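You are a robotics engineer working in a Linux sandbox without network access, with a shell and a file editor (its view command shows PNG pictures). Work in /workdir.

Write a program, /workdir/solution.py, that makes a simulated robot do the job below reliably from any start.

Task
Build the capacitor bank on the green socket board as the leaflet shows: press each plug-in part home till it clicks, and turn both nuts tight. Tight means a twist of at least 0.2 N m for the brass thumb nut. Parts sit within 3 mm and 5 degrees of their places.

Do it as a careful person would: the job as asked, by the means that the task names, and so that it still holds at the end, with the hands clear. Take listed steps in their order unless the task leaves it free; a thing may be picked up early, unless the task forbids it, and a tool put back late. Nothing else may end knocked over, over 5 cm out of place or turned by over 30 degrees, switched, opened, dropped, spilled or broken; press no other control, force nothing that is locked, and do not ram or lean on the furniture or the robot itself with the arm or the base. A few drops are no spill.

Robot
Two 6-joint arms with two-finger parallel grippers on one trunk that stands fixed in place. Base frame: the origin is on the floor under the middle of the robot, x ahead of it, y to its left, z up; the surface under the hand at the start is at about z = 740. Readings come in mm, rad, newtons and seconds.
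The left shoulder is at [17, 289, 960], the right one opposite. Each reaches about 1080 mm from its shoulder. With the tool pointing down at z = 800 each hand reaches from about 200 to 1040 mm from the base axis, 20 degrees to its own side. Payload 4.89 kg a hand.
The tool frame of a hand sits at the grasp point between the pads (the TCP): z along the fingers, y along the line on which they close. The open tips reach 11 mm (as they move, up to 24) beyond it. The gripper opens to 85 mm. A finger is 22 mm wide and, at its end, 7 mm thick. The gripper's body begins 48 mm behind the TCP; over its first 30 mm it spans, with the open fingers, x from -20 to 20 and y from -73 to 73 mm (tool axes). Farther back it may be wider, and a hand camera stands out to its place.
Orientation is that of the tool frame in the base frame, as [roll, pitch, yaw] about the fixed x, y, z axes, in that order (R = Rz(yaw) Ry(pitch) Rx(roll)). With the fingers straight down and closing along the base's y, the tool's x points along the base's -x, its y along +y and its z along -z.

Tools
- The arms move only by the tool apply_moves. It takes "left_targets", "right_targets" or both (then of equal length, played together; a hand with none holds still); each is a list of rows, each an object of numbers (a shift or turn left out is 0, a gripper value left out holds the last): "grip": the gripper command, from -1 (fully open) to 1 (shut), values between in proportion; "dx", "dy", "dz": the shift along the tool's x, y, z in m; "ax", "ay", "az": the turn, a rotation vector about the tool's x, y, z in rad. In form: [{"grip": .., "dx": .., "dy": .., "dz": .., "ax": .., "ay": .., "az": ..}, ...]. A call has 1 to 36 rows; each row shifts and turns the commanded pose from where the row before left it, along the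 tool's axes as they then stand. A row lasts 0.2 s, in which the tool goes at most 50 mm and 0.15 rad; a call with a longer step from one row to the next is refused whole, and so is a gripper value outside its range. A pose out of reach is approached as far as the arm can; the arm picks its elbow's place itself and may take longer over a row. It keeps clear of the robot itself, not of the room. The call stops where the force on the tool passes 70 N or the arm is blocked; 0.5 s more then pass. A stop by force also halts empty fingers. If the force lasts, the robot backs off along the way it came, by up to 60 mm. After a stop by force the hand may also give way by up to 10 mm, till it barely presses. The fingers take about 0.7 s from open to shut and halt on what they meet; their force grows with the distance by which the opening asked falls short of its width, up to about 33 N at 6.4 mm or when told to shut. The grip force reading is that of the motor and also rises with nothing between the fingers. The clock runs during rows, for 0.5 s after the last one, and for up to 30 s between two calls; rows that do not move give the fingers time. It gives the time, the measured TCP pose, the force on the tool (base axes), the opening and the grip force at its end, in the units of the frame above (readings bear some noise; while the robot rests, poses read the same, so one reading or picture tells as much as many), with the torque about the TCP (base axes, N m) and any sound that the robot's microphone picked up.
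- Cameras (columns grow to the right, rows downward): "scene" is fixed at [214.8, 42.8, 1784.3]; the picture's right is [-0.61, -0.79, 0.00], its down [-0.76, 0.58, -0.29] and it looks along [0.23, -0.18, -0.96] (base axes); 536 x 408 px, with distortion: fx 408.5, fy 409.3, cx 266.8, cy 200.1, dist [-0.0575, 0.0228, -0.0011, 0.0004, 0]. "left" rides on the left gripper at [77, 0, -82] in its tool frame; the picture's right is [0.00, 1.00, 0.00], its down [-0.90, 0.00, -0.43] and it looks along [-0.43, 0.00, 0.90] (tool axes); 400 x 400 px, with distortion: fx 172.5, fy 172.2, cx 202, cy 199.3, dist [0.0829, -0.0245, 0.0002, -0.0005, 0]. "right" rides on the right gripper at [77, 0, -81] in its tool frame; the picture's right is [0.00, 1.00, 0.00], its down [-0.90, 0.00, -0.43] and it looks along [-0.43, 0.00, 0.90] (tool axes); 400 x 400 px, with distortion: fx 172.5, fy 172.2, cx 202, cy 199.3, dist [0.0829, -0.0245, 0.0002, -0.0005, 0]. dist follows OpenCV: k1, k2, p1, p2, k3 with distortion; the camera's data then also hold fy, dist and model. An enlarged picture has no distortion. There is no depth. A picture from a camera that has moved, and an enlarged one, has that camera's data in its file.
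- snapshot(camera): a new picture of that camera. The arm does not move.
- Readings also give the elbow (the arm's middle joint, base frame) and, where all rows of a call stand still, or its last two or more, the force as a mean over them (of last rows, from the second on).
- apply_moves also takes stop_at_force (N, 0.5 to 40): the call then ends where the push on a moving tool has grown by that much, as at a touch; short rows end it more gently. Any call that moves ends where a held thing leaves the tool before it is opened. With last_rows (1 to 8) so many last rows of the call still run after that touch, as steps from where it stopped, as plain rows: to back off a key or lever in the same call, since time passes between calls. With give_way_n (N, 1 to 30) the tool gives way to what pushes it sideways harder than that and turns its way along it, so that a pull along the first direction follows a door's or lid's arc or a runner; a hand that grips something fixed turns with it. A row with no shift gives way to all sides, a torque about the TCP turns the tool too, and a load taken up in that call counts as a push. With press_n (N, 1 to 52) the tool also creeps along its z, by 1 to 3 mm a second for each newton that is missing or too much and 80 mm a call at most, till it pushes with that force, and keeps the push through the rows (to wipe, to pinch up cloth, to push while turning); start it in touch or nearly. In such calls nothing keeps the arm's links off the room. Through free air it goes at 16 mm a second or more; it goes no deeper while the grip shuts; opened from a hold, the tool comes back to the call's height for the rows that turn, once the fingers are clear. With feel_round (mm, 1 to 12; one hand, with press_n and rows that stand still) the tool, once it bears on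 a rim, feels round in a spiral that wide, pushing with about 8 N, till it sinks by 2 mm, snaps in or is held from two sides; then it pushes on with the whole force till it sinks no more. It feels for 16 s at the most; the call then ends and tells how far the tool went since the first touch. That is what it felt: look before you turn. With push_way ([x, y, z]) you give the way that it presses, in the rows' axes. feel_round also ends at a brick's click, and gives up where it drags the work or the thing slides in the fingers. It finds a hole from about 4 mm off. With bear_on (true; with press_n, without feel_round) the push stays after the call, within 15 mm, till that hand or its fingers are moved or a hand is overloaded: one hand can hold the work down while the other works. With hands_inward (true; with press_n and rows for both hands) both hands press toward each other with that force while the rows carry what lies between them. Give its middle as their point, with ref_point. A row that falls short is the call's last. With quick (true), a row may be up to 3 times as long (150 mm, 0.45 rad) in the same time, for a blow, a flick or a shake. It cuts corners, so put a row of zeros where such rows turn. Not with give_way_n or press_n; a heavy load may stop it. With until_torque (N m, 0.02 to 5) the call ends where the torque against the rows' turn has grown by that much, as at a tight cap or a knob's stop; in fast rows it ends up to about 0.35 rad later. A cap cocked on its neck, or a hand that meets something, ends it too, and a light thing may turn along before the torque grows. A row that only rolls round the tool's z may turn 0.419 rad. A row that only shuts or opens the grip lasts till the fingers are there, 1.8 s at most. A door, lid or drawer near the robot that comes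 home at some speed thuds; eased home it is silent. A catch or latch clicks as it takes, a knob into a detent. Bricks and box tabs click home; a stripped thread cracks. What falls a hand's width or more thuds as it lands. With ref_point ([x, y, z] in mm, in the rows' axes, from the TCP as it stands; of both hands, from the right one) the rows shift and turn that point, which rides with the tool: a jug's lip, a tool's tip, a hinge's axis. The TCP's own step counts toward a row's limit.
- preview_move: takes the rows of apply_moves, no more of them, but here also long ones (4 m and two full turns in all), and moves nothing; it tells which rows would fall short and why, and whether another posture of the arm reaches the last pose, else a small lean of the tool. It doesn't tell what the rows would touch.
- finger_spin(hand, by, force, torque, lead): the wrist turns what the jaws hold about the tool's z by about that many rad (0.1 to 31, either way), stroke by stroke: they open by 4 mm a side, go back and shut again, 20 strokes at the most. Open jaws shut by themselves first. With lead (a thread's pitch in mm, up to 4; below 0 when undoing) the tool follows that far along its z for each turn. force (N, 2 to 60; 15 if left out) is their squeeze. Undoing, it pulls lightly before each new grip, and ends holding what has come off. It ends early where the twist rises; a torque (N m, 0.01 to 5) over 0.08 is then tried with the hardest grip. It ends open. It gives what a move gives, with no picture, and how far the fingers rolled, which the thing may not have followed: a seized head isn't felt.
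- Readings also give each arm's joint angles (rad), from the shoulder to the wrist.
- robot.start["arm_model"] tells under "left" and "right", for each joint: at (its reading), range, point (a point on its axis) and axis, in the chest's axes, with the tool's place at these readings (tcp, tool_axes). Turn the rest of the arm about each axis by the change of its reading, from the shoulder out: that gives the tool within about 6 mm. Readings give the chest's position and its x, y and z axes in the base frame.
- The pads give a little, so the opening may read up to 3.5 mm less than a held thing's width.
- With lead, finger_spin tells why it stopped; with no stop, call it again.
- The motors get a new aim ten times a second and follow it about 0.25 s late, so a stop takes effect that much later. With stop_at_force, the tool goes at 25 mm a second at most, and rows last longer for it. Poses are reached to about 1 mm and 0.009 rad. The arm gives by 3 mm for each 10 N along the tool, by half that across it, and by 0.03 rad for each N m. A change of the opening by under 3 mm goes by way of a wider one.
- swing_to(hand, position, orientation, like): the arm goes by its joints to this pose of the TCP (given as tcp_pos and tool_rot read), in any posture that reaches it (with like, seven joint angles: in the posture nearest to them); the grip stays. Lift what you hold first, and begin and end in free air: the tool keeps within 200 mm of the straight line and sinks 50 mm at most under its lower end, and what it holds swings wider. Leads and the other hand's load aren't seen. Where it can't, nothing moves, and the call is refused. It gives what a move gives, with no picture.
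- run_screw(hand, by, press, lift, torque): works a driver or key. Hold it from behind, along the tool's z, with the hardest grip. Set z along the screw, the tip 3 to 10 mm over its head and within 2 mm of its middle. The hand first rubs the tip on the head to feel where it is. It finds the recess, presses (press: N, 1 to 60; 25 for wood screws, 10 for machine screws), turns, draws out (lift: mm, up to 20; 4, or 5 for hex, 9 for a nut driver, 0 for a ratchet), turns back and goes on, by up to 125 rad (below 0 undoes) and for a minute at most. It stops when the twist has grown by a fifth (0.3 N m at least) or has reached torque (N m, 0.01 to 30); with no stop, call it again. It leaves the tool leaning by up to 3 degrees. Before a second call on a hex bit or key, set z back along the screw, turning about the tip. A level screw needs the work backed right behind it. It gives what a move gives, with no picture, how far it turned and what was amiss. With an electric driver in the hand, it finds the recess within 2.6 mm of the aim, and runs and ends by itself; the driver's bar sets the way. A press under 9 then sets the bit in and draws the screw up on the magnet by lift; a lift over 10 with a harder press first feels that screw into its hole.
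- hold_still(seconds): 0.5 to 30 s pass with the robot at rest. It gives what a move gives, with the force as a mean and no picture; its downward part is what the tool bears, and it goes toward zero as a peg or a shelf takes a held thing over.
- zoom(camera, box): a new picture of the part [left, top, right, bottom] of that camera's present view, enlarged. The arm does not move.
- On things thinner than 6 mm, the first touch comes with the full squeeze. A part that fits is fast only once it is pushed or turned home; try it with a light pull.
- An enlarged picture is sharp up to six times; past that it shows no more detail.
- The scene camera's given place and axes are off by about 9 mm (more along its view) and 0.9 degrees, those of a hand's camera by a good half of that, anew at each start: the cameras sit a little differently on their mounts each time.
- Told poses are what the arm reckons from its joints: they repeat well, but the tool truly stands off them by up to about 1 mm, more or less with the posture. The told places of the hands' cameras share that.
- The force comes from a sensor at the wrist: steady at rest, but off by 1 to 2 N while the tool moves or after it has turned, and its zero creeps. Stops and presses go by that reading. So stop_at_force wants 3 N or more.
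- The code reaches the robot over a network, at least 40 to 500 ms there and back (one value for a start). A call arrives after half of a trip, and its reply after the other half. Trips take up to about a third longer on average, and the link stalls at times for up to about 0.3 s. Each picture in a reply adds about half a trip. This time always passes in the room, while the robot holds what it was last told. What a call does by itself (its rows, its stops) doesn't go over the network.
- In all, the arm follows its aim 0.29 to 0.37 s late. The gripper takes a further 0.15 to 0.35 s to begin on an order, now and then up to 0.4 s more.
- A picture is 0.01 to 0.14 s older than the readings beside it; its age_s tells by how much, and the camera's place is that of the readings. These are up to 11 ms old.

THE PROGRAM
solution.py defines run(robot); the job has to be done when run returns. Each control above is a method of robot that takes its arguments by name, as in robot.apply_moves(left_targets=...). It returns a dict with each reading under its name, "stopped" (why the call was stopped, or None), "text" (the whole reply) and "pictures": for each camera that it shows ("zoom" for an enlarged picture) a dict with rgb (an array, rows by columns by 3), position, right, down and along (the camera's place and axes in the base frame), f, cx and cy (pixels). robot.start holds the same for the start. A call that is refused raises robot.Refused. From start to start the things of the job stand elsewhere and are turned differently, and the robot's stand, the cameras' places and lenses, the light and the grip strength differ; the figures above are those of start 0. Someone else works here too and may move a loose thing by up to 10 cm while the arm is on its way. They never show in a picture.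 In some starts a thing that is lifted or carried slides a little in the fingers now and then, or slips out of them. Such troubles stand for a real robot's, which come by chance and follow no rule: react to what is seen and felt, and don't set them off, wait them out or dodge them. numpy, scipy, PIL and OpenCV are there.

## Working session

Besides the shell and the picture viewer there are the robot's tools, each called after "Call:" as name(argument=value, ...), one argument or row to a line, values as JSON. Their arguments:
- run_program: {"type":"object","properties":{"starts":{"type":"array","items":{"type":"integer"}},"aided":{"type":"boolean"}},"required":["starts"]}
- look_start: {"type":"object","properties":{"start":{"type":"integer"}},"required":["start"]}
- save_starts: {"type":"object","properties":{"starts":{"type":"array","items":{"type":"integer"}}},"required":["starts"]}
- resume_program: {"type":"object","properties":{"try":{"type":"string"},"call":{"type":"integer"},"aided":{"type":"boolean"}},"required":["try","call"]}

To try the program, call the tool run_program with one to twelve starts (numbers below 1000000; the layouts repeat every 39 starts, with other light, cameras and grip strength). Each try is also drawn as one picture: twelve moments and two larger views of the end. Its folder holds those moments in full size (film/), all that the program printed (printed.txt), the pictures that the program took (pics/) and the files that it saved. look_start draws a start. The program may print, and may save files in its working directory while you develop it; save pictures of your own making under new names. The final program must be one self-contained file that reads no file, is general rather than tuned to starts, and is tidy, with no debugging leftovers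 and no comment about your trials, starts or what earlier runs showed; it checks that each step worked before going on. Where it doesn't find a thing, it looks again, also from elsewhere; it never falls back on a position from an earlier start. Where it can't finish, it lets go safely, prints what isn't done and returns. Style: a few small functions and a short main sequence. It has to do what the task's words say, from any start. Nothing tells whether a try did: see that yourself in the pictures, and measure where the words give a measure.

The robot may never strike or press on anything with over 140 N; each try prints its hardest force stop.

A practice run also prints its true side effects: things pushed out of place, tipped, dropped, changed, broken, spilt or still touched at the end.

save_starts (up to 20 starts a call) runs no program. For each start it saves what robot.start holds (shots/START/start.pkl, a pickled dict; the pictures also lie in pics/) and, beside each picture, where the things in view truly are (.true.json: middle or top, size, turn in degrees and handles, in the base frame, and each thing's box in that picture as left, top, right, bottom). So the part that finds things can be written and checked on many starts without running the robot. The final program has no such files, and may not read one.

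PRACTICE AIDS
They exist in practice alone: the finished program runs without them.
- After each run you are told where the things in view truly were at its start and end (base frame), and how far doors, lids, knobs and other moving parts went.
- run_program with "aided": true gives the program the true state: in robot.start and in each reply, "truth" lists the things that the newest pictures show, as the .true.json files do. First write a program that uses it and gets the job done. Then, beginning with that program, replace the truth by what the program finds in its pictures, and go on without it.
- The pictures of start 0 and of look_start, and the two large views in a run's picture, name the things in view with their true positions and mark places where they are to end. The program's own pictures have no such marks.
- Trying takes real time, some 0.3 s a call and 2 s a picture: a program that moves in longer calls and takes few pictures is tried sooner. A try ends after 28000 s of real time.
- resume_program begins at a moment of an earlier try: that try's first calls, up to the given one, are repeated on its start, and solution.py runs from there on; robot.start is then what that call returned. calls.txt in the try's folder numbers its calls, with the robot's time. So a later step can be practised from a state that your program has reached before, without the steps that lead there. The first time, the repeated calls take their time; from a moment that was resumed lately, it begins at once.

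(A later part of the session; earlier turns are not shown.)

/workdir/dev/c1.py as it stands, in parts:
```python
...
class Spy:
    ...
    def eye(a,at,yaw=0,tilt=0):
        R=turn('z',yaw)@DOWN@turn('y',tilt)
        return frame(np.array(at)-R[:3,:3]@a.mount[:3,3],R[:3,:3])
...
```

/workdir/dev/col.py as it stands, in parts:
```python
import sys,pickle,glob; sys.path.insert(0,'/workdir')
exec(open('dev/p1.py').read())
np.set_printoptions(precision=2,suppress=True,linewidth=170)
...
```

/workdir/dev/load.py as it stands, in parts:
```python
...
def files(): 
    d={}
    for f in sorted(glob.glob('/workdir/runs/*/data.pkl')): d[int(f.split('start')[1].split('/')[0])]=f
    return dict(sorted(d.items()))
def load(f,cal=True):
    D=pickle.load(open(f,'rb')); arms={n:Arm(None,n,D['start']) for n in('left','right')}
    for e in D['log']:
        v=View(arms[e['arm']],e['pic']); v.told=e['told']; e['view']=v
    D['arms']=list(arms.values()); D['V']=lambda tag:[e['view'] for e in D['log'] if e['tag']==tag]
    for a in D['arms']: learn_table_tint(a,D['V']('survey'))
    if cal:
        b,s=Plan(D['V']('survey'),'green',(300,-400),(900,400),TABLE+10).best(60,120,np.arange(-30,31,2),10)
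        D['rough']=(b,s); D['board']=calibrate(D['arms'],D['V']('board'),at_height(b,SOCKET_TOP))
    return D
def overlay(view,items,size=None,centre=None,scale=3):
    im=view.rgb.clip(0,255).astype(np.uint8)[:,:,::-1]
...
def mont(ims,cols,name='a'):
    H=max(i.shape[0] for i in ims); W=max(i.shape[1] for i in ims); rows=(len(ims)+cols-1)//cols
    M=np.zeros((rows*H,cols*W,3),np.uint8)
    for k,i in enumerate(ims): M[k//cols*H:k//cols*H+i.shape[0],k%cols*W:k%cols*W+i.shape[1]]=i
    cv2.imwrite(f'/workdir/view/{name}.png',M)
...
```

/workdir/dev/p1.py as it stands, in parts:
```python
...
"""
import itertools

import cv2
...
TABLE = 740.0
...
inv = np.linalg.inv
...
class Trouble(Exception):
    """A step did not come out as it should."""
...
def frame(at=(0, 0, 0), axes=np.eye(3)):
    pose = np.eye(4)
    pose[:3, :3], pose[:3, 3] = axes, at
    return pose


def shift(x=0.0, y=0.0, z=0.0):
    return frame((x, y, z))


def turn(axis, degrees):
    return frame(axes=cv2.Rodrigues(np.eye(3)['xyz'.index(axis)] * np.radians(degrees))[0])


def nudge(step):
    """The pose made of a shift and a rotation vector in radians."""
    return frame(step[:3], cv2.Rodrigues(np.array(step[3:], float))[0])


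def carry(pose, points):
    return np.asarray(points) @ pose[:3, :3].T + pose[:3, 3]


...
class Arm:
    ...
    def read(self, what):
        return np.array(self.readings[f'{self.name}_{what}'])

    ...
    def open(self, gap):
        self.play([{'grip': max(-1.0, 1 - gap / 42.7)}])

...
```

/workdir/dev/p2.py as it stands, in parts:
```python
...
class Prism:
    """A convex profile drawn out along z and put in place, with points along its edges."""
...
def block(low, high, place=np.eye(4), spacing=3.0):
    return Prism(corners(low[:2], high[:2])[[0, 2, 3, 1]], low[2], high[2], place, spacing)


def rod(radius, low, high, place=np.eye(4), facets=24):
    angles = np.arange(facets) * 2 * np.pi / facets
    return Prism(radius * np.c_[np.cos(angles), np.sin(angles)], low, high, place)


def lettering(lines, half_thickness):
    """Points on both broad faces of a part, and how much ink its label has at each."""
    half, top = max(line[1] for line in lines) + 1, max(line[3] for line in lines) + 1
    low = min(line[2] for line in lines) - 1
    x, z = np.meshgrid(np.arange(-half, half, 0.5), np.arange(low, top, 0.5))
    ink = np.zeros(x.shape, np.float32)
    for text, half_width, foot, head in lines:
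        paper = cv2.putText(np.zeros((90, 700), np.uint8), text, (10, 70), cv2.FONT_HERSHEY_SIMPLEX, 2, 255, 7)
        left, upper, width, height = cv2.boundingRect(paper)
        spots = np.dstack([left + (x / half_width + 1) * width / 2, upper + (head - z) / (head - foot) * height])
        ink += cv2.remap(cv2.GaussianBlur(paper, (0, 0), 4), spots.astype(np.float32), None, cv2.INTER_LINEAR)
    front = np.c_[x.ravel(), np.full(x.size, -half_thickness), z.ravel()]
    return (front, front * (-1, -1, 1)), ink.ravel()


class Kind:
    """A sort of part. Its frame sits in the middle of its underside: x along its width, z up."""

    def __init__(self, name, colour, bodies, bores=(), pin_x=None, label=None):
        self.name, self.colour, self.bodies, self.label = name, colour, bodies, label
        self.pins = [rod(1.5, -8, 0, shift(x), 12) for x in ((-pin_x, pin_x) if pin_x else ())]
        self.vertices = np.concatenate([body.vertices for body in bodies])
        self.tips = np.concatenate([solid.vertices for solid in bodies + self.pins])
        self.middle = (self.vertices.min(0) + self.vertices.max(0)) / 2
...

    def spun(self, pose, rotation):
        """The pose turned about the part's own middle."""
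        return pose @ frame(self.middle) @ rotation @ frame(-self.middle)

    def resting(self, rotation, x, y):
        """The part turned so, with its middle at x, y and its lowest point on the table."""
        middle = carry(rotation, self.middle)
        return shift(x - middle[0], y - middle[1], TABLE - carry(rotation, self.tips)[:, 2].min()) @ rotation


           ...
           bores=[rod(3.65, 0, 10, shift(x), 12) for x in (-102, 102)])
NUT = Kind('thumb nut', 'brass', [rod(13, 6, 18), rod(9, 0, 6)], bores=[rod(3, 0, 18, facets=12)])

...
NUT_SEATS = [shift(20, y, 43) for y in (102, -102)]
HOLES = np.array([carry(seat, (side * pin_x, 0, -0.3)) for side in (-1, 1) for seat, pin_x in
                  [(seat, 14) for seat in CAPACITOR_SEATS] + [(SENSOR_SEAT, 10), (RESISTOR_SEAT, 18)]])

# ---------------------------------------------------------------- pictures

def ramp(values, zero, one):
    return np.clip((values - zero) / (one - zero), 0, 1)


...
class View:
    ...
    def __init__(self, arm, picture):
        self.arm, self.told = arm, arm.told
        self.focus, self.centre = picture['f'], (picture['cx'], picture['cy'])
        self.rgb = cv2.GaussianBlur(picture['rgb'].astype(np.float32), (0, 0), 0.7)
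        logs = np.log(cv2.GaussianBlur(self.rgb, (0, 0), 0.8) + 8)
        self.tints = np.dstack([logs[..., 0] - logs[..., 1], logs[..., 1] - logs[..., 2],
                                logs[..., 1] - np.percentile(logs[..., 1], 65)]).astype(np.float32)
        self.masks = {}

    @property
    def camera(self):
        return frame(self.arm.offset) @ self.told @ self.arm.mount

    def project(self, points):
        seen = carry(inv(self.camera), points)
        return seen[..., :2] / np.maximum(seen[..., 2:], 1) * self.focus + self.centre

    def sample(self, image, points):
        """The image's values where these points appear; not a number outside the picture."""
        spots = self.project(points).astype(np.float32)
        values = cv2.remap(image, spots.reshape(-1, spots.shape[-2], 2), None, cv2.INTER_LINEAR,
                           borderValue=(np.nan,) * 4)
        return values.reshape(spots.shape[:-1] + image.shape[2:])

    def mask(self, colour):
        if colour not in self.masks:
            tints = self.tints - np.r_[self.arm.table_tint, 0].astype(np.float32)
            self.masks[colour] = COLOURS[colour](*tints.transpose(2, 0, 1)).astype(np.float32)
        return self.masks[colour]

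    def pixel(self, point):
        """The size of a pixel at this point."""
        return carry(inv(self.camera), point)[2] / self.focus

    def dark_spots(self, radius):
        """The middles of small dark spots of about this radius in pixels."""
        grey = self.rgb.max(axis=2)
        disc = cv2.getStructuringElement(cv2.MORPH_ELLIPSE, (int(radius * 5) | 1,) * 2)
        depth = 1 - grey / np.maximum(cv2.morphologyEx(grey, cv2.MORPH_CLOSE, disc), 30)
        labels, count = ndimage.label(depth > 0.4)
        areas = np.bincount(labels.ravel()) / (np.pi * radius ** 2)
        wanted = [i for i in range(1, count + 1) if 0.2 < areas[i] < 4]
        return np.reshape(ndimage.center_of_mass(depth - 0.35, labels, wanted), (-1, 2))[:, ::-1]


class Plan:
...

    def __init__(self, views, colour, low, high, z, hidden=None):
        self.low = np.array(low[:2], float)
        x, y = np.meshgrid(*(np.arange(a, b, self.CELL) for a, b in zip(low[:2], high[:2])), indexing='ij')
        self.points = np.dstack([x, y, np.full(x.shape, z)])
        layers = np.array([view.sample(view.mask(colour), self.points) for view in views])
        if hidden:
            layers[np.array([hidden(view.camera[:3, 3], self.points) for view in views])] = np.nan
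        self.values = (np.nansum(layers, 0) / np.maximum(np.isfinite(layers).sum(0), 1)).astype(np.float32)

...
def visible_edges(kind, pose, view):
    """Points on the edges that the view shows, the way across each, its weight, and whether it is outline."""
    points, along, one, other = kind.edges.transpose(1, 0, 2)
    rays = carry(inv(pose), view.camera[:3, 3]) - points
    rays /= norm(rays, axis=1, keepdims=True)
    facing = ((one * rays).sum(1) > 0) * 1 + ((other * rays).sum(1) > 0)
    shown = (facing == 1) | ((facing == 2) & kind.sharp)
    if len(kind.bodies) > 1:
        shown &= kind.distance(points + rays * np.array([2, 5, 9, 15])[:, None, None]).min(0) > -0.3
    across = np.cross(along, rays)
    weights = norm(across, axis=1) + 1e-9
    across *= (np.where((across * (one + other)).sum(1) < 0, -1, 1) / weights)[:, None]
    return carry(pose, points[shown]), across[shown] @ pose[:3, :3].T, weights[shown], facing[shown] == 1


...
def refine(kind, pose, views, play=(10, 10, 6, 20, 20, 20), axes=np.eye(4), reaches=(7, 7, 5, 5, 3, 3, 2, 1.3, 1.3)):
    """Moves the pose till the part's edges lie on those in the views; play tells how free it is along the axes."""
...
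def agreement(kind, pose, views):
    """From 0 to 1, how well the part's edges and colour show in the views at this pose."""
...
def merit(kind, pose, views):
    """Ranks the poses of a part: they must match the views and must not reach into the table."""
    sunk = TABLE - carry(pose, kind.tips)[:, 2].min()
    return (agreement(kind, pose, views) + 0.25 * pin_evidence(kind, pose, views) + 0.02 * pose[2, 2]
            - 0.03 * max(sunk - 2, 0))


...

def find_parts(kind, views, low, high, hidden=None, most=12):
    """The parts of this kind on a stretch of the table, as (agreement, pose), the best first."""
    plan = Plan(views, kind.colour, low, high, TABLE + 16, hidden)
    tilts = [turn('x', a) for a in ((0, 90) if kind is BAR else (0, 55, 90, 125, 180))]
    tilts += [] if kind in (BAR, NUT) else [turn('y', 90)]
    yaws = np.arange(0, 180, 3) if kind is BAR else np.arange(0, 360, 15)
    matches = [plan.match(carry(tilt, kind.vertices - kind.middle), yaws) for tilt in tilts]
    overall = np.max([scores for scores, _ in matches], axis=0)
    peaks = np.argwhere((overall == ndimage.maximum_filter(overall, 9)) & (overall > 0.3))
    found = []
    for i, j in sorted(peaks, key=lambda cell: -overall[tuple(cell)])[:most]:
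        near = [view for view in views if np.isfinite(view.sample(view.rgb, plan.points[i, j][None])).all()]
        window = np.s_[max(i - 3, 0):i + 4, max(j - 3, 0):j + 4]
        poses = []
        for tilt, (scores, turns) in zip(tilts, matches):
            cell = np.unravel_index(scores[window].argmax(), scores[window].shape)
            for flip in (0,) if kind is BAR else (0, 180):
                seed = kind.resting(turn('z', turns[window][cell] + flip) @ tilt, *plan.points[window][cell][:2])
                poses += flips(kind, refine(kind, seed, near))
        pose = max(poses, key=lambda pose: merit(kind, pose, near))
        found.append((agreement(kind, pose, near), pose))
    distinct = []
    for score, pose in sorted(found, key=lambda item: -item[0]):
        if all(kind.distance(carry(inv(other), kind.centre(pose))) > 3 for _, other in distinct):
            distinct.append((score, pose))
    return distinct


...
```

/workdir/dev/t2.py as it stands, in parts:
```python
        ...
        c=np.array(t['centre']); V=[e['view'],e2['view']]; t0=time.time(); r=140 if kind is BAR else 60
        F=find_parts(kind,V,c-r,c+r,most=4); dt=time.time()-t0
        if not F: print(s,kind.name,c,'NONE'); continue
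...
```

```bash
cd /workdir; cat >> dev/p2.py <<'E'


def find_leaflet(views, board):
    """The pose of the leaflet's foot, from the lines printed between its panels."""
    up, across = np.arange(14, 140, 14), np.arange(-190, 200, 20)
    lines = np.array([(0, y, z) for y in np.arange(-202, 203, 101) for z in up]
                     + [(0, y, z) for y in across for z in (8, 145)])
    lines = carry(LEAFLET_LEAN, lines)
    ridges = []
    for view in views:
        grey = view.rgb.mean(2)
        depth = 1 - grey / np.maximum(cv2.morphologyEx(grey, cv2.MORPH_CLOSE, np.ones((7, 7))), 30)
        paper = ramp(ndimage.grey_opening(grey, 3) / np.percentile(grey, 80), 0.4, 0.6)
        ridges.append((ramp(depth, 0.02, 0.1) * paper).astype(np.float32))
    best = np.array([150.0, 0, 0])
    for steps, counts in (((4, 4, 1.5), (16, 28, 7)), ((1, 1, 0.4), (5, 5, 5))):
        grid = best + steps * (np.indices(2 * np.array(counts) + 1).reshape(3, -1).T - counts)
        turned = {yaw: carry(turn('z', yaw), lines) for yaw in set(grid[:, 2])}
        points = np.array([turned[yaw] + (x, y, 0) for x, y, yaw in grid]) + (*board[:2, 3], TABLE)
        total, count = 0, 0
        for view, ridge in zip(views, ridges):
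            size = int(1.2 * steps[0] / view.pixel(board[:3, 3])) | 1
            values = view.sample(cv2.dilate(ridge, np.ones((size, size))) - cv2.blur(ridge, (31, 31)), points)
            total, count = total + np.nansum(values, 1), count + np.isfinite(values).sum(1)
        scores = total / (count + 60)
        best = grid[scores.argmax()]
    print('   leaflet', scores.max())
    return shift(*board[:2, 3] + best[:2], TABLE) @ turn('z', best[2])
E
sed -i "s/^HOLES = np.array/LEAFLET_LEAN = turn('y', 27)\nHOLES = np.array/" dev/p2.py
python - <<'E'
s=open('/workdir/dev/p2.py').read()
s=s.replace('''        values = cv2.remap(image, spots.reshape(-1, spots.shape[-2], 2), None, cv2.INTER_LINEAR,
                           borderValue=(np.nan,) * 4)
        return values.reshape''','''        rows = spots.reshape(-1, spots.shape[-2], 2)
        values = np.concatenate([cv2.remap(image, rows[first:first + 30000], None, cv2.INTER_LINEAR,
                                           borderValue=(np.nan,) * 4) for first in range(0, len(rows), 30000)])
        return values.reshape''')
open('/workdir/dev/p2.py','w').write(s)
E
cat > dev/t3.py <<'E'
exec(open('/workdir/dev/load.py').read())
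F=files(); ims=[]
for s in F:
    D=load(F[s])
    t=[t for t in D['truth'] if 'leaflet' in t['name']][0]; P=shift(t['centre'][0],t['centre'][1],740)@turn('z',t['yaw']+90)@shift(-96.5)
    V=D['V']('wide')+[D['V']('survey')[i] for i in (0,2)]
    t0=time.time(); L=find_leaflet(V,D['board']); e=inv(P)@L
    print(s,e[:2,3],'%.1f'%np.degrees(e[1,0]),'t %.1f'%(time.time()-t0))
E
python dev/t3.py | paste - -
```

```text
   leaflet 0.2367270053961338	0 [1.33 0.63] -0.3 t 0.5
   leaflet 0.22409815743142497	5 [-6.81  2.15] 0.5 t 0.5
   leaflet 0.22294088156826525	6 [ 0.07 -1.04] 0.5 t 0.5
   leaflet 0.28173581210049714	7 [-0.8   0.32] 0.0 t 0.5
   leaflet 0.2377428596402392	8 [ 0.04 -1.05] 0.5 t 0.3
   leaflet 0.17988027022188943	10 [2.21 0.58] 0.5 t 0.5
   leaflet 0.2948150394847558	12 [0.38 0.76] -0.3 t 0.5
   leaflet 0.1988354892265506	13 [-0.71 -0.36] -0.4 t 0.4
   leaflet 0.3685995090507462	14 [0.8  0.47] -0.1 t 0.5
   leaflet 0.2578394945243812	15 [ 1.11 -0.61] 0.0 t 0.5
   leaflet 0.25192924692660945	17 [ 1.3  -1.18] -0.1 t 0.5
   leaflet 0.31305214042094215	18 [ 1.65 -1.63] 0.5 t 0.5
   leaflet 0.24034912781145587	23 [ 0.18 -0.06] 0.0 t 0.5
   leaflet 0.2610264139206889	24 [ 0.25 -1.84] 0.4 t 0.5
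   leaflet 0.20512597646309422	29 [-6.72 -2.  ] -0.1 t 0.5
   leaflet 0.15849102808776513	30 [1.62 1.96] -0.9 t 0.3
   leaflet 0.2306068211703315	36 [ 0.16 -0.52] 0.6 t 0.4
```

```bash
cd /workdir; sed -i 's/for y in across for z in (8, 145)\])/for y in across for z in (0, 8, 145)])/' dev/p2.py; sed -i 's/((1, 1, 0.4), (5, 5, 5))/((1, 1, 0.4), (9, 4, 4))/' dev/p2.py;  python dev/t3.py | paste - -
```

```text
   leaflet 0.19816479382214244	0 [-2.63 -0.51] -1.8 t 0.7
   leaflet 0.21627743390141702	5 [-1.67 -1.67] 0.1 t 0.5
   leaflet 0.22044290078652873	6 [-1.93 -1.01] 0.1 t 0.6
   leaflet 0.2823281680836397	7 [-0.8   0.32] -0.1 t 0.5
   leaflet 0.264535711269186	8 [ 0.04 -1.05] 0.4 t 0.4
   leaflet 0.19210911580961046	10 [-1.79 -0.42] 0.3 t 0.5
   leaflet 0.2994406034269601	12 [0.38 0.76] -0.3 t 0.5
   leaflet 0.19866557936594276	13 [-1.71 -0.41] -0.0 t 0.4
   leaflet 0.35142297512147486	14 [0.8  0.47] -0.1 t 0.6
   leaflet 0.24392654646688433	15 [ 0.11 -0.56] 0.0 t 0.6
   leaflet 0.20900203272239448	17 [ 0.3  -1.15] -0.5 t 0.6
   leaflet 0.2862757140514897	18 [ 0.65 -1.72] 0.5 t 0.6
   leaflet 0.2358201638246194	23 [-1.82 -1.06] 0.0 t 0.5
   leaflet 0.31515064945927374	24 [ 0.25 -1.84] 0.4 t 0.6
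   leaflet 0.2107445508005751	29 [-1.72 -1.92] -0.5 t 0.6
   leaflet 0.16543197631835938	30 [-0.46  1.14] -0.9 t 0.3
   leaflet 0.24086708466409157	36 [-1.84 -0.59] 0.5 t 0.5
```

```bash
cd /workdir; ls shots | wc -l; ls shots/0 shots/0/pics; python - <<'E'
import json,glob,collections,numpy as np
R=collections.defaultdict(list)
for s in range(39):
    T={}
    for f in glob.glob(f'/workdir/shots/{s}/**/*.true.json',recursive=True):
        j=json.load(open(f)); 
        for t in (j['things'] if isinstance(j,dict) else j): T[(t['name'],tuple(t.get('centre',t.get('top',()))))]=t
    b=[t for t in T.values() if 'socket board' in t['name']]
    if not b: continue
    b=np.array(b[0]['centre'])
    for t in T.values():
        if 'centre' in t: R[t['name']].append(np.r_[np.array(t['centre'])-[b[0],b[1],740],t['size']])
for n,v in R.items():
    v=np.array(v); print(n,len(v),v.min(0)[:3].astype(int),v.max(0)[:3].astype(int),np.median(v,0)[3:].astype(int))
E
```

```text
39
shots/0:
pics
start.pkl

shots/0/pics:
000_left.json
000_left.png
000_left.true.json
000_right.json
000_right.png
000_right.true.json
000_scene.json
000_scene.png
000_scene.true.jsonTraceback (most recent call last):
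  File "<stdin>", line 12, in <module>
KeyError: 'size'
```

```bash
cd /workdir; python - <<'E'
import json,glob,collections,numpy as np
R=collections.defaultdict(list)
for s in range(39):
    T={}
    for f in glob.glob(f'/workdir/shots/{s}/**/*.true.json',recursive=True):
        j=json.load(open(f)); 
        for t in (j['things'] if isinstance(j,dict) else j): T[(t['name'],tuple(t.get('centre',t.get('top',()))))]=t
    b=[t for t in T.values() if 'socket board' in t['name']]
    if not b: continue
    b=np.array(b[0]['centre'])
    for t in T.values():
        if 'centre' in t: R[t['name']].append(np.r_[np.array(t['centre'])-[b[0],b[1],740],t.get('size',[0,0,0])])
for n,v in R.items():
    v=np.array(v); print(n,len(v),v.min(0)[:3].astype(int),v.max(0)[:3].astype(int),np.median(v,0)[3:].astype(int))
E
python dev/m.py 2>&1 | tail -1; cat dev/m.py
```

```text
red clamp bar 19 [-169  -77   15] [-104   28   15] [228  22  10]
yellow tank capacitor 114 [-283  -81   10] [213 323  27] [20 42 40]
blue current sensor 19 [-149 -367    8] [124  95   8] [34 16 42]
white bleeder resistor 19 [-266 -280   13] [208 -67  13] [48 14 27]
brass thumb nut 38 [-241 -353    9] [182  73   9] [26 26 18]
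antistatic pad 49 [ -74 -226    7] [ 60 253   7] [140  56  15]
socket board 19 [ 0  0 38] [ 0  0 38] [240 120  76]
bar rest 14 [-161  -77    5] [-104   28    5] [160  50  10]
yellow patch plug 5 [  40 -411    7] [  40 -411    7] [14 14 47]
small parts carton 6 [ 225 -288   15] [ 225 -288   45] [62 44 30]
yellow patch lead 2 [ -74 -444    3] [ -74 -444    3] [0 0 0]
IndexError: list index out of range
import sys,cv2,numpy as np
# usage: m.py out cols scale files...
out=sys.argv[1]; cols=int(sys.argv[2]); sc=float(sys.argv[3]); fs=sys.argv[4:]
ims=[cv2.imread(f) for f in fs]
ims=[cv2.resize(i,None,fx=sc,fy=sc,interpolation=cv2.INTER_CUBIC if sc>1 else cv2.INTER_AREA) for i in ims]
H=max(i.shape[0] for i in ims); W=max(i.shape[1] for i in ims)
rows=(len(ims)+cols-1)//cols
M=np.zeros((rows*H,cols*W,3),np.uint8)
for k,i in enumerate(ims):
    cv2.putText(i,fs[k].split('/')[-1][:-4],(3,12),0,0.4,(255,0,255),1)
    M[k//cols*H:k//cols*H+i.shape[0],k%cols*W:k%cols*W+i.shape[1]]=i
cv2.imwrite('/workdir/view/'+out+'.png',M)
```

View /workdir/start0/pics/000_scene.png

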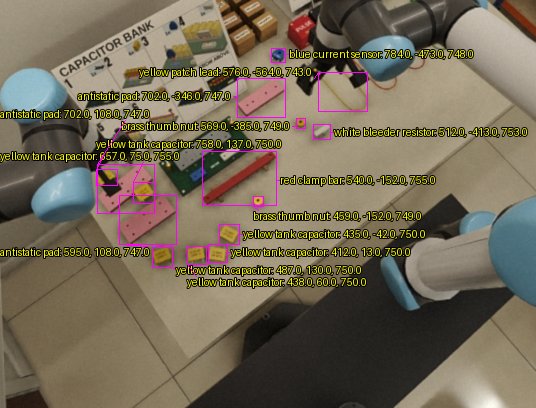

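```bash
cd /workdir; python - <<'E'
import json,glob,collections,numpy as np
for s in range(39):
    T={}
    for f in glob.glob(f'/workdir/shots/{s}/**/*.true.json',recursive=True):
        j=json.load(open(f)); 
        for t in (j['things'] if isinstance(j,dict) else j): T[(t['name'],tuple(t.get('centre',t.get('top',()))))]=t
    b=[t for t in T.values() if 'socket board' in t['name']]
    bar=[t for t in T.values() if 'clamp bar' in t['name']]
    b=np.array(b[0]['centre']) if b else None
    o=[]
    for t in T.values():
        if any(w in t['name'] for w in('sensor','resistor','nut','capac')):
            c=np.array(t['centre'])
            if b is not None:
                d=c-b
                if d[0]>90 and d[1]<-230: o.append((t['name'].split()[-1],d[:2].astype(int).tolist()))
            elif c[0]>720 and c[1]<-200: o.append((t['name'].split()[-1],'abs',c[:2].astype(int).tolist()))
    if o: print(s,o)
E
cat > dev/t3.py <<'E'
exec(open('/workdir/dev/load.py').read())
F=files(); ims=[]
for s in (13,7):
    D=load(F[s]); b=D['board'][:3,3]
    x,y=np.meshgrid(np.arange(330,0,-.7),np.arange(-180,-600,-.7),indexing='ij')
    for z in (740,800):
        v=D['V']('survey')[3]
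        im=np.nan_to_num(v.sample(v.rgb,np.dstack([x+b[0],y+b[1],x*0+z]))).astype(np.uint8)[:,:,::-1].copy()
        for gx in range(0,330,50): cv2.putText(im,str(gx),(0,int((330-gx)/.7)),0,.4,(0,0,255)); cv2.line(im,(0,int((330-gx)/.7)),(600,int((330-gx)/.7)),(255,0,0),1)
        for gy in range(200,600,50): cv2.putText(im,str(-gy),(int((gy-180)/.7),12),0,.4,(0,0,255)); cv2.line(im,(int((gy-180)/.7),0),(int((gy-180)/.7),600),(255,0,0),1)
        ims.append(im)
    print(v.camera[:3,3]-[b[0],b[1],740])
mont(ims,2)
E
python dev/t3.py
```

```text
0 [('sensor', 'abs', [784, -473])]
1 [('nut', [162, -240])]
2 [('nut', 'abs', [727, -228])]
3 [('nut', [135, -231])]
4 [('sensor', 'abs', [776, -326]), ('nut', 'abs', [794, -485])]
6 [('nut', 'abs', [805, -278])]
7 [('nut', 'abs', [744, -286])]
15 [('nut', [157, -302])]
21 [('nut', [144, -353])]
26 [('nut', 'abs', [768, -302])]
27 [('resistor', 'abs', [754, -262])]
32 [('nut', 'abs', [823, -284])]
37 [('nut', [107, -281])]
[ 138.89 -293.93  416.44]
[  35.37 -346.36  412.22]
```

View /workdir/view/a.png

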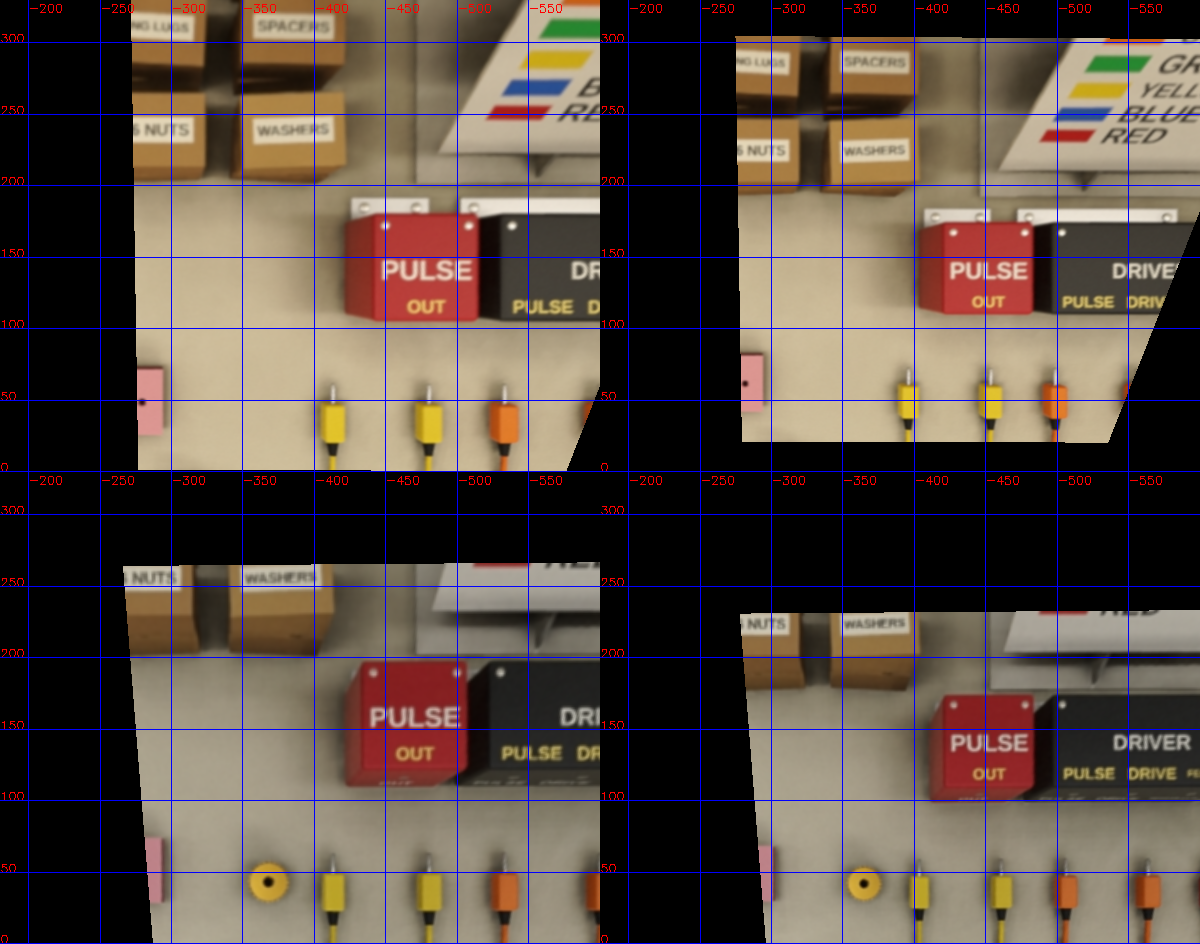

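```bash
cd /workdir; python - <<'E'
s=open('dev/p2.py').read()

# shapes
s=s.replace('''def lettering(''','''class Shape:
    """A thing made of prisms."""

    def __init__(self, bodies):
        self.bodies = bodies
        self.vertices = np.concatenate([body.vertices for body in bodies])
        self.skin = np.concatenate([self.vertices] + [body.edges[:, 0] for body in bodies])
        self.middle = (self.vertices.min(0) + self.vertices.max(0)) / 2
        self.size = np.ptp(self.vertices, axis=0)

    def distance(self, points):
        return np.min([body.distance(points) for body in self.bodies], axis=0)

    def centre(self, pose):
        return carry(pose, self.middle)

    def clearance(self, pose, things):
        """The least gap between this shape and the things, given as (shape, pose)."""
        least = 30.0
        for other, place in things:
            between = inv(place) @ pose
            for a, b, into_a in ((other, self, between), (self, other, inv(between))):
                points = carry(into_a, b.skin)
                points = points[(np.abs(points - a.middle) < a.size / 2 + max(least, 0)).all(1)]
                if len(points):
                    least = min(least, a.distance(points).min())
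        return least


def lettering(''')
a=s.index('class Kind:'); b=s.index('    def spun(')
s=s[:a]+'''class Kind(Shape):
    """A sort of part. Its frame sits in the middle of its underside: x along its width, z up."""

    def __init__(self, name, colour, bodies, bores=(), pin_x=None, label=None, spin=180):
        super().__init__(bodies)
        self.name, self.colour, self.label = name, colour, label
        self.spins = [turn('z', angle) for angle in range(0, 360, spin)]
        self.pins = [rod(1.5, -8, 0, shift(x), 6) for x in ((-pin_x, pin_x) if pin_x else ())]
        self.whole = Shape(bodies + self.pins)
        edges = np.concatenate([body.edges for body in bodies])
        for own, other in ((2, 3), (3, 2)):
            edges = edges[self.distance(edges[:, 0] + 0.6 * edges[:, own] - 0.3 * edges[:, other]) > 0]
        rims = [bore.edges[np.abs((bore.edges[:, 2] * bore.edges[:, 3]).sum(1)) < 0.1] for bore in bores]
        self.edges = np.concatenate([edges] + [rim[:, [0, 1, 2, 2]] for rim in rims])
        self.sharp = np.arange(len(self.edges)) >= len(edges)
        self.sharp[:len(edges)] = (edges[:, 2] * edges[:, 3]).sum(1) < 0.5

    def lowest(self, pose):
        return carry(pose, self.whole.vertices)[:, 2].min()

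'''+s[b:]
s=s.replace("TABLE - carry(rotation, self.tips)[:, 2].min())","TABLE - self.lowest(rotation))")
s=s.replace("sunk = TABLE - carry(pose, kind.tips)[:, 2].min()","sunk = TABLE - kind.lowest(pose)")
s=s.replace("def rod(radius, low, high, place=np.eye(4), facets=24):","def rod(radius, low, high, place=np.eye(4), facets=24, spacing=3.0):")
s=s.replace("np.sin(angles)], low, high, place)","np.sin(angles)], low, high, place, spacing)")
s=s.replace("bores=[rod(3, 0, 18, facets=12)])","bores=[rod(3.3, 0, 18, facets=12)], spin=30)")
s=s.replace("LEAFLET_LEAN = turn('y', 27)\n","")
s=s.replace('''

# ---------------------------------------------------------------- pictures
''','''BOARD = Shape([block((-60, -120, -22), (60, 120, -12), spacing=6), block((-3, -84, -12), (43, 84, 0), spacing=6),
               block((-49, 32, -12), (-27, 72, 0)), block((-48, -78, -12), (-28, -26, 0))]
              + [rod(radius, -12, top, shift(20, y), 6) for y in (-102, 102) for radius, top in ((7, 33), (4, 54))])
BAR_REST = Shape([block((-85, -30, -10), (85, 30, 0), spacing=6)])
LEAFLET = Shape([Prism([(0, 0), (150, 0), (135, 266)], -211, 211, turn('x', 90), 8)])


def tip(gap):
    """How far the fingers reach beyond the tool's grasp point at this opening."""
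    return 24 - 57.15 * (1 - np.sqrt(1 - (gap / 114.3 - 0.122) ** 2))


@functools.cache
def fingers(gap):
    end = tip(gap)
    return Shape([block((-11, gap / 2, end - 38), (11, gap / 2 + thickness, end - short), turn('z', side))
                  for thickness, short in ((7, 0), (13, 6)) for side in (0, 180)])


@functools.cache
def hand(gap):
    """The fingers, their links, the gripper's body, the camera and the wrist."""
    return Shape(fingers(gap).bodies + [
        block((-20, -gap / 2 - 33, -80), (20, gap / 2 + 33, tip(gap) - 38), spacing=6),
        block((-53, -22, -110), (0, 22, -74), spacing=10), block((0, -23, -113), (108, 23, -66), spacing=10),
        rod(45, -150, -78, facets=12, spacing=12), rod(62, -310, -150, facets=12, spacing=20)])


# ---------------------------------------------------------------- pictures
''')
s=s.replace("lines = carry(LEAFLET_LEAN, lines)","lines = carry(turn('y', 27), lines)")
s=s.replace("    print('   leaflet', scores.max())\n","    if scores.max() < 0.11:\n        raise Trouble('the leaflet does not show clearly')\n")

# views: silhouettes and things in the way
s=s.replace("        self.masks = {}\n","        self.masks, self.in_front = {}, []\n")
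s=s.replace('''    def dark_spots(''','''    def silhouette(self, shape, pose):
        """Which pixels a thing covers."""
        covered = np.zeros(self.rgb.shape[:2], np.uint8)
        for body in shape.bodies:
            spots = np.clip(self.project(carry(pose, body.vertices)), -1e4, 1e4)
            cv2.fillConvexPoly(covered, cv2.convexHull(spots.round().astype(np.int32)), 1)
        return cv2.dilate(covered, np.ones((5, 5))) > 0

    def dark_spots(''')
s=s.replace('''z, hidden=None):''','''z, leaflet=None):''')
s=s.replace('''        layers = np.array([view.sample(view.mask(colour), self.points) for view in views])
        if hidden:
            layers[np.array([hidden(view.camera[:3, 3], self.points) for view in views])] = np.nan
''','''        hidden = [leaflet is not None and view.silhouette(LEAFLET, leaflet) for view in views]
        layers = np.array([view.sample(np.where(unseen, np.nan, view.mask(colour)), self.points)
                           for view, unseen in zip(views, hidden)])
''')
s=s.replace('''    across = np.cross(along, rays)
    weights''','''    for shape, place in view.in_front:
        sight = points[shown] + rays[shown] * np.arange(2, 60, 4)[:, None, None]
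        shown[shown] = shape.distance(carry(inv(place) @ pose, sight)).min(0) > -0.5
    across = np.cross(along, rays)
    weights''')
s=s.replace("def find_parts(kind, views, low, high, hidden=None, most=12):",'''def settle(kind, pose, views):
    """Polishes a fit, and takes the part as level where that matches the views as well."""
    pose = refine(kind, pose, views, reaches=(3, 2, 2, 2, 1.3, 1.3, 1.3))
    upright = pose[:3, np.abs(pose[2, :3]).argmax()]
    pivot = frame(kind.centre(pose))
    level = pivot @ nudge(np.r_[0, 0, 0, np.cross(upright, (0, 0, np.sign(upright[2])))]) @ inv(pivot) @ pose
    level = refine(kind, level, views, (3, 3, 3, 0.01, 0.01, 5), reaches=(3, 2, 2, 1.3, 1.3))
    return level if agreement(kind, level, views) > agreement(kind, pose, views) - 0.04 else pose


def find_parts(kind, views, low, high, leaflet, most=12):''')
s=s.replace("TABLE + 16, hidden)","TABLE + 16, leaflet)")
s=s.replace("        pose = max(poses, key=lambda pose: merit(kind, pose, near))\n","        pose = settle(kind, max(poses, key=lambda pose: merit(kind, pose, near)), near)\n")
open('dev/p2.py','w').write(s)
s=open('dev/p1.py').read().replace("import itertools\n","import functools\nimport itertools\n")
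open('dev/p1.py','w').write(s)
s=open('dev/load.py').read()
s=s.replace("    return D\n","        D['leaflet']=find_leaflet(D['V']('wide')+[D['V']('survey')[i] for i in (0,2)],D['board'])\n    return D\n")
open('dev/load.py','w').write(s)
s=open('dev/t2.py').read().replace("c+r,most=4","c+r,D['leaflet'],most=4").replace("kind.tips","kind.whole.vertices")
open('dev/t2.py','w').write(s)
E
time python dev/t2.py
```

```text
5 capacitor [549. 306. 750.] err [ 0.66 -0.27 -1.6 ] tilt 90/90 score 0.95 ev 1.26 -0.28 [np.float64(0.95)]
6 capacitor [847. 245. 751.] err [-1.46  1.03 -1.32] tilt 90/85 score 0.91 ev 1.27 -0.33 [np.float64(0.91)]
7 capacitor [724. 355. 767.] err [-0.58 -0.72  0.82] tilt 3/0 score 0.94 ev 0.28 -0.42 [np.float64(0.94)]
7 sensor [834. -79. 748.] err [-0.45 -0.47  2.3 ] tilt 90/90 score 0.87 ev 0.56 -0.05 [np.float64(0.87)]
12 capacitor [744. 231. 750.] err [-1.31  1.38 -0.09] tilt 90/90 score 0.85 ev 0.81 -0.43 [np.float64(0.85)]
13 thumb nut [ 498. -142.  749.] err [-0.23 -0.47  1.82] tilt 0/0 score 1.00 ev 0.00 0.00 [np.float64(1.0)]
13 resistor [ 808. -189.  753.] err [-0.34 -0.08  2.2 ] tilt 0/0 score 0.97 ev 0.00 -0.35 [np.float64(0.97)]
14 thumb nut [ 768. -175.  749.] err [-0.19 -0.39  1.78] tilt 0/0 score 0.98 ev 0.00 0.00 [np.float64(0.98)]
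15 capacitor [803. 261. 755.] err [-0.28 -1.37 -1.26] tilt 42/43 score 1.00 ev 0.58 -0.40 [np.float64(1.0), np.float64(0.94), np.float64(0.67)]
15 capacitor [764. 234. 750.] err [ 0.18 -1.22 -1.11] tilt 90/90 score 0.85 ev 1.22 -0.22 [np.float64(0.99), np.float64(0.85)]
15 clamp bar [541. -14. 755.] err [-0.07 -0.75 -0.45] tilt 8/0 score 0.94 ev 0.00 0.00 [np.float64(0.94)]
15 thumb nut [ 807. -272.  749.] err [-1.23 -1.36  0.38] tilt 0/0 score 1.00 ev 0.00 0.00 [np.float64(1.0), np.float64(0.41), np.float64(0.28), np.float64(0.21)]
17 capacitor [623. 239. 754.] err [ 0.48 -0.45  1.  ] tilt 57/61 score 0.92 ev 0.88 -0.44 [np.float64(0.92), np.float64(0.35)]
18 capacitor [473.  46. 750.] err [ 1.29 -0.91 -0.43] tilt 90/90 score 0.97 ev 1.23 -0.31 [np.float64(0.97)]
18 resistor [ 628. -138.  753.] err [-0.46 -1.5   1.27] tilt 0/0 score 0.99 ev 0.00 -0.35 [np.float64(0.99)]
18 thumb nut [ 534. -261.  749.] err [-0.66 -1.38  1.59] tilt 0/0 score 0.99 ev 0.00 0.00 [np.float64(0.99)]
24 clamp bar [593.   5. 755.] err [0.08 0.17 0.28] tilt 6/0 score 0.95 ev 0.00 0.00 [np.float64(0.95)]
30 capacitor [773. 295. 750.] err [-0.14 -0.37 -2.18] tilt 90/90 score 1.00 ev 0.93 -0.37 [np.float64(1.0)]
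capacitor 102 mean [ 0.01 -0.12 -0.43  0.    0.92  1.41  0.31] std [0.54 0.57 0.63 0.86 0.05 0.27 0.17] min [-1.46 -1.43 -2.18 -3.61  0.8   0.6   0.29]
sensor 17 mean [-0.01 -0.23  0.36 -0.    0.89  0.74  0.31] std [0.49 0.46 0.62 0.51 0.04 0.15 0.01] min [-1.16 -0.71 -0.93 -2.17  0.76  0.41  0.3 ]
resistor 17 mean [-0.21  0.03  0.59  0.    0.99  0.35  0.24] std [0.45 0.55 0.53 0.33 0.01 0.   0.1 ] min [-0.91 -1.5   0.   -1.41  0.95  0.35  0.23]
clamp bar 17 mean [ 0.13 -0.1   0.02  0.01  0.98  0.    0.31] std [0.33 0.46 0.59 2.26 0.02 0.   0.01] min [-0.74 -0.75 -1.38  0.    0.94  0.    0.3 ]
thumb nut 34 mean [ 0.04 -0.03  0.39  0.    1.    0.    0.26] std [0.48 0.62 0.72 0.   0.02 0.   0.17] min [-1.23 -1.38 -0.67  0.    0.94  0.    0.25]
real	1m45.409s
user	1m40.928s
sys	0m4.673s
```

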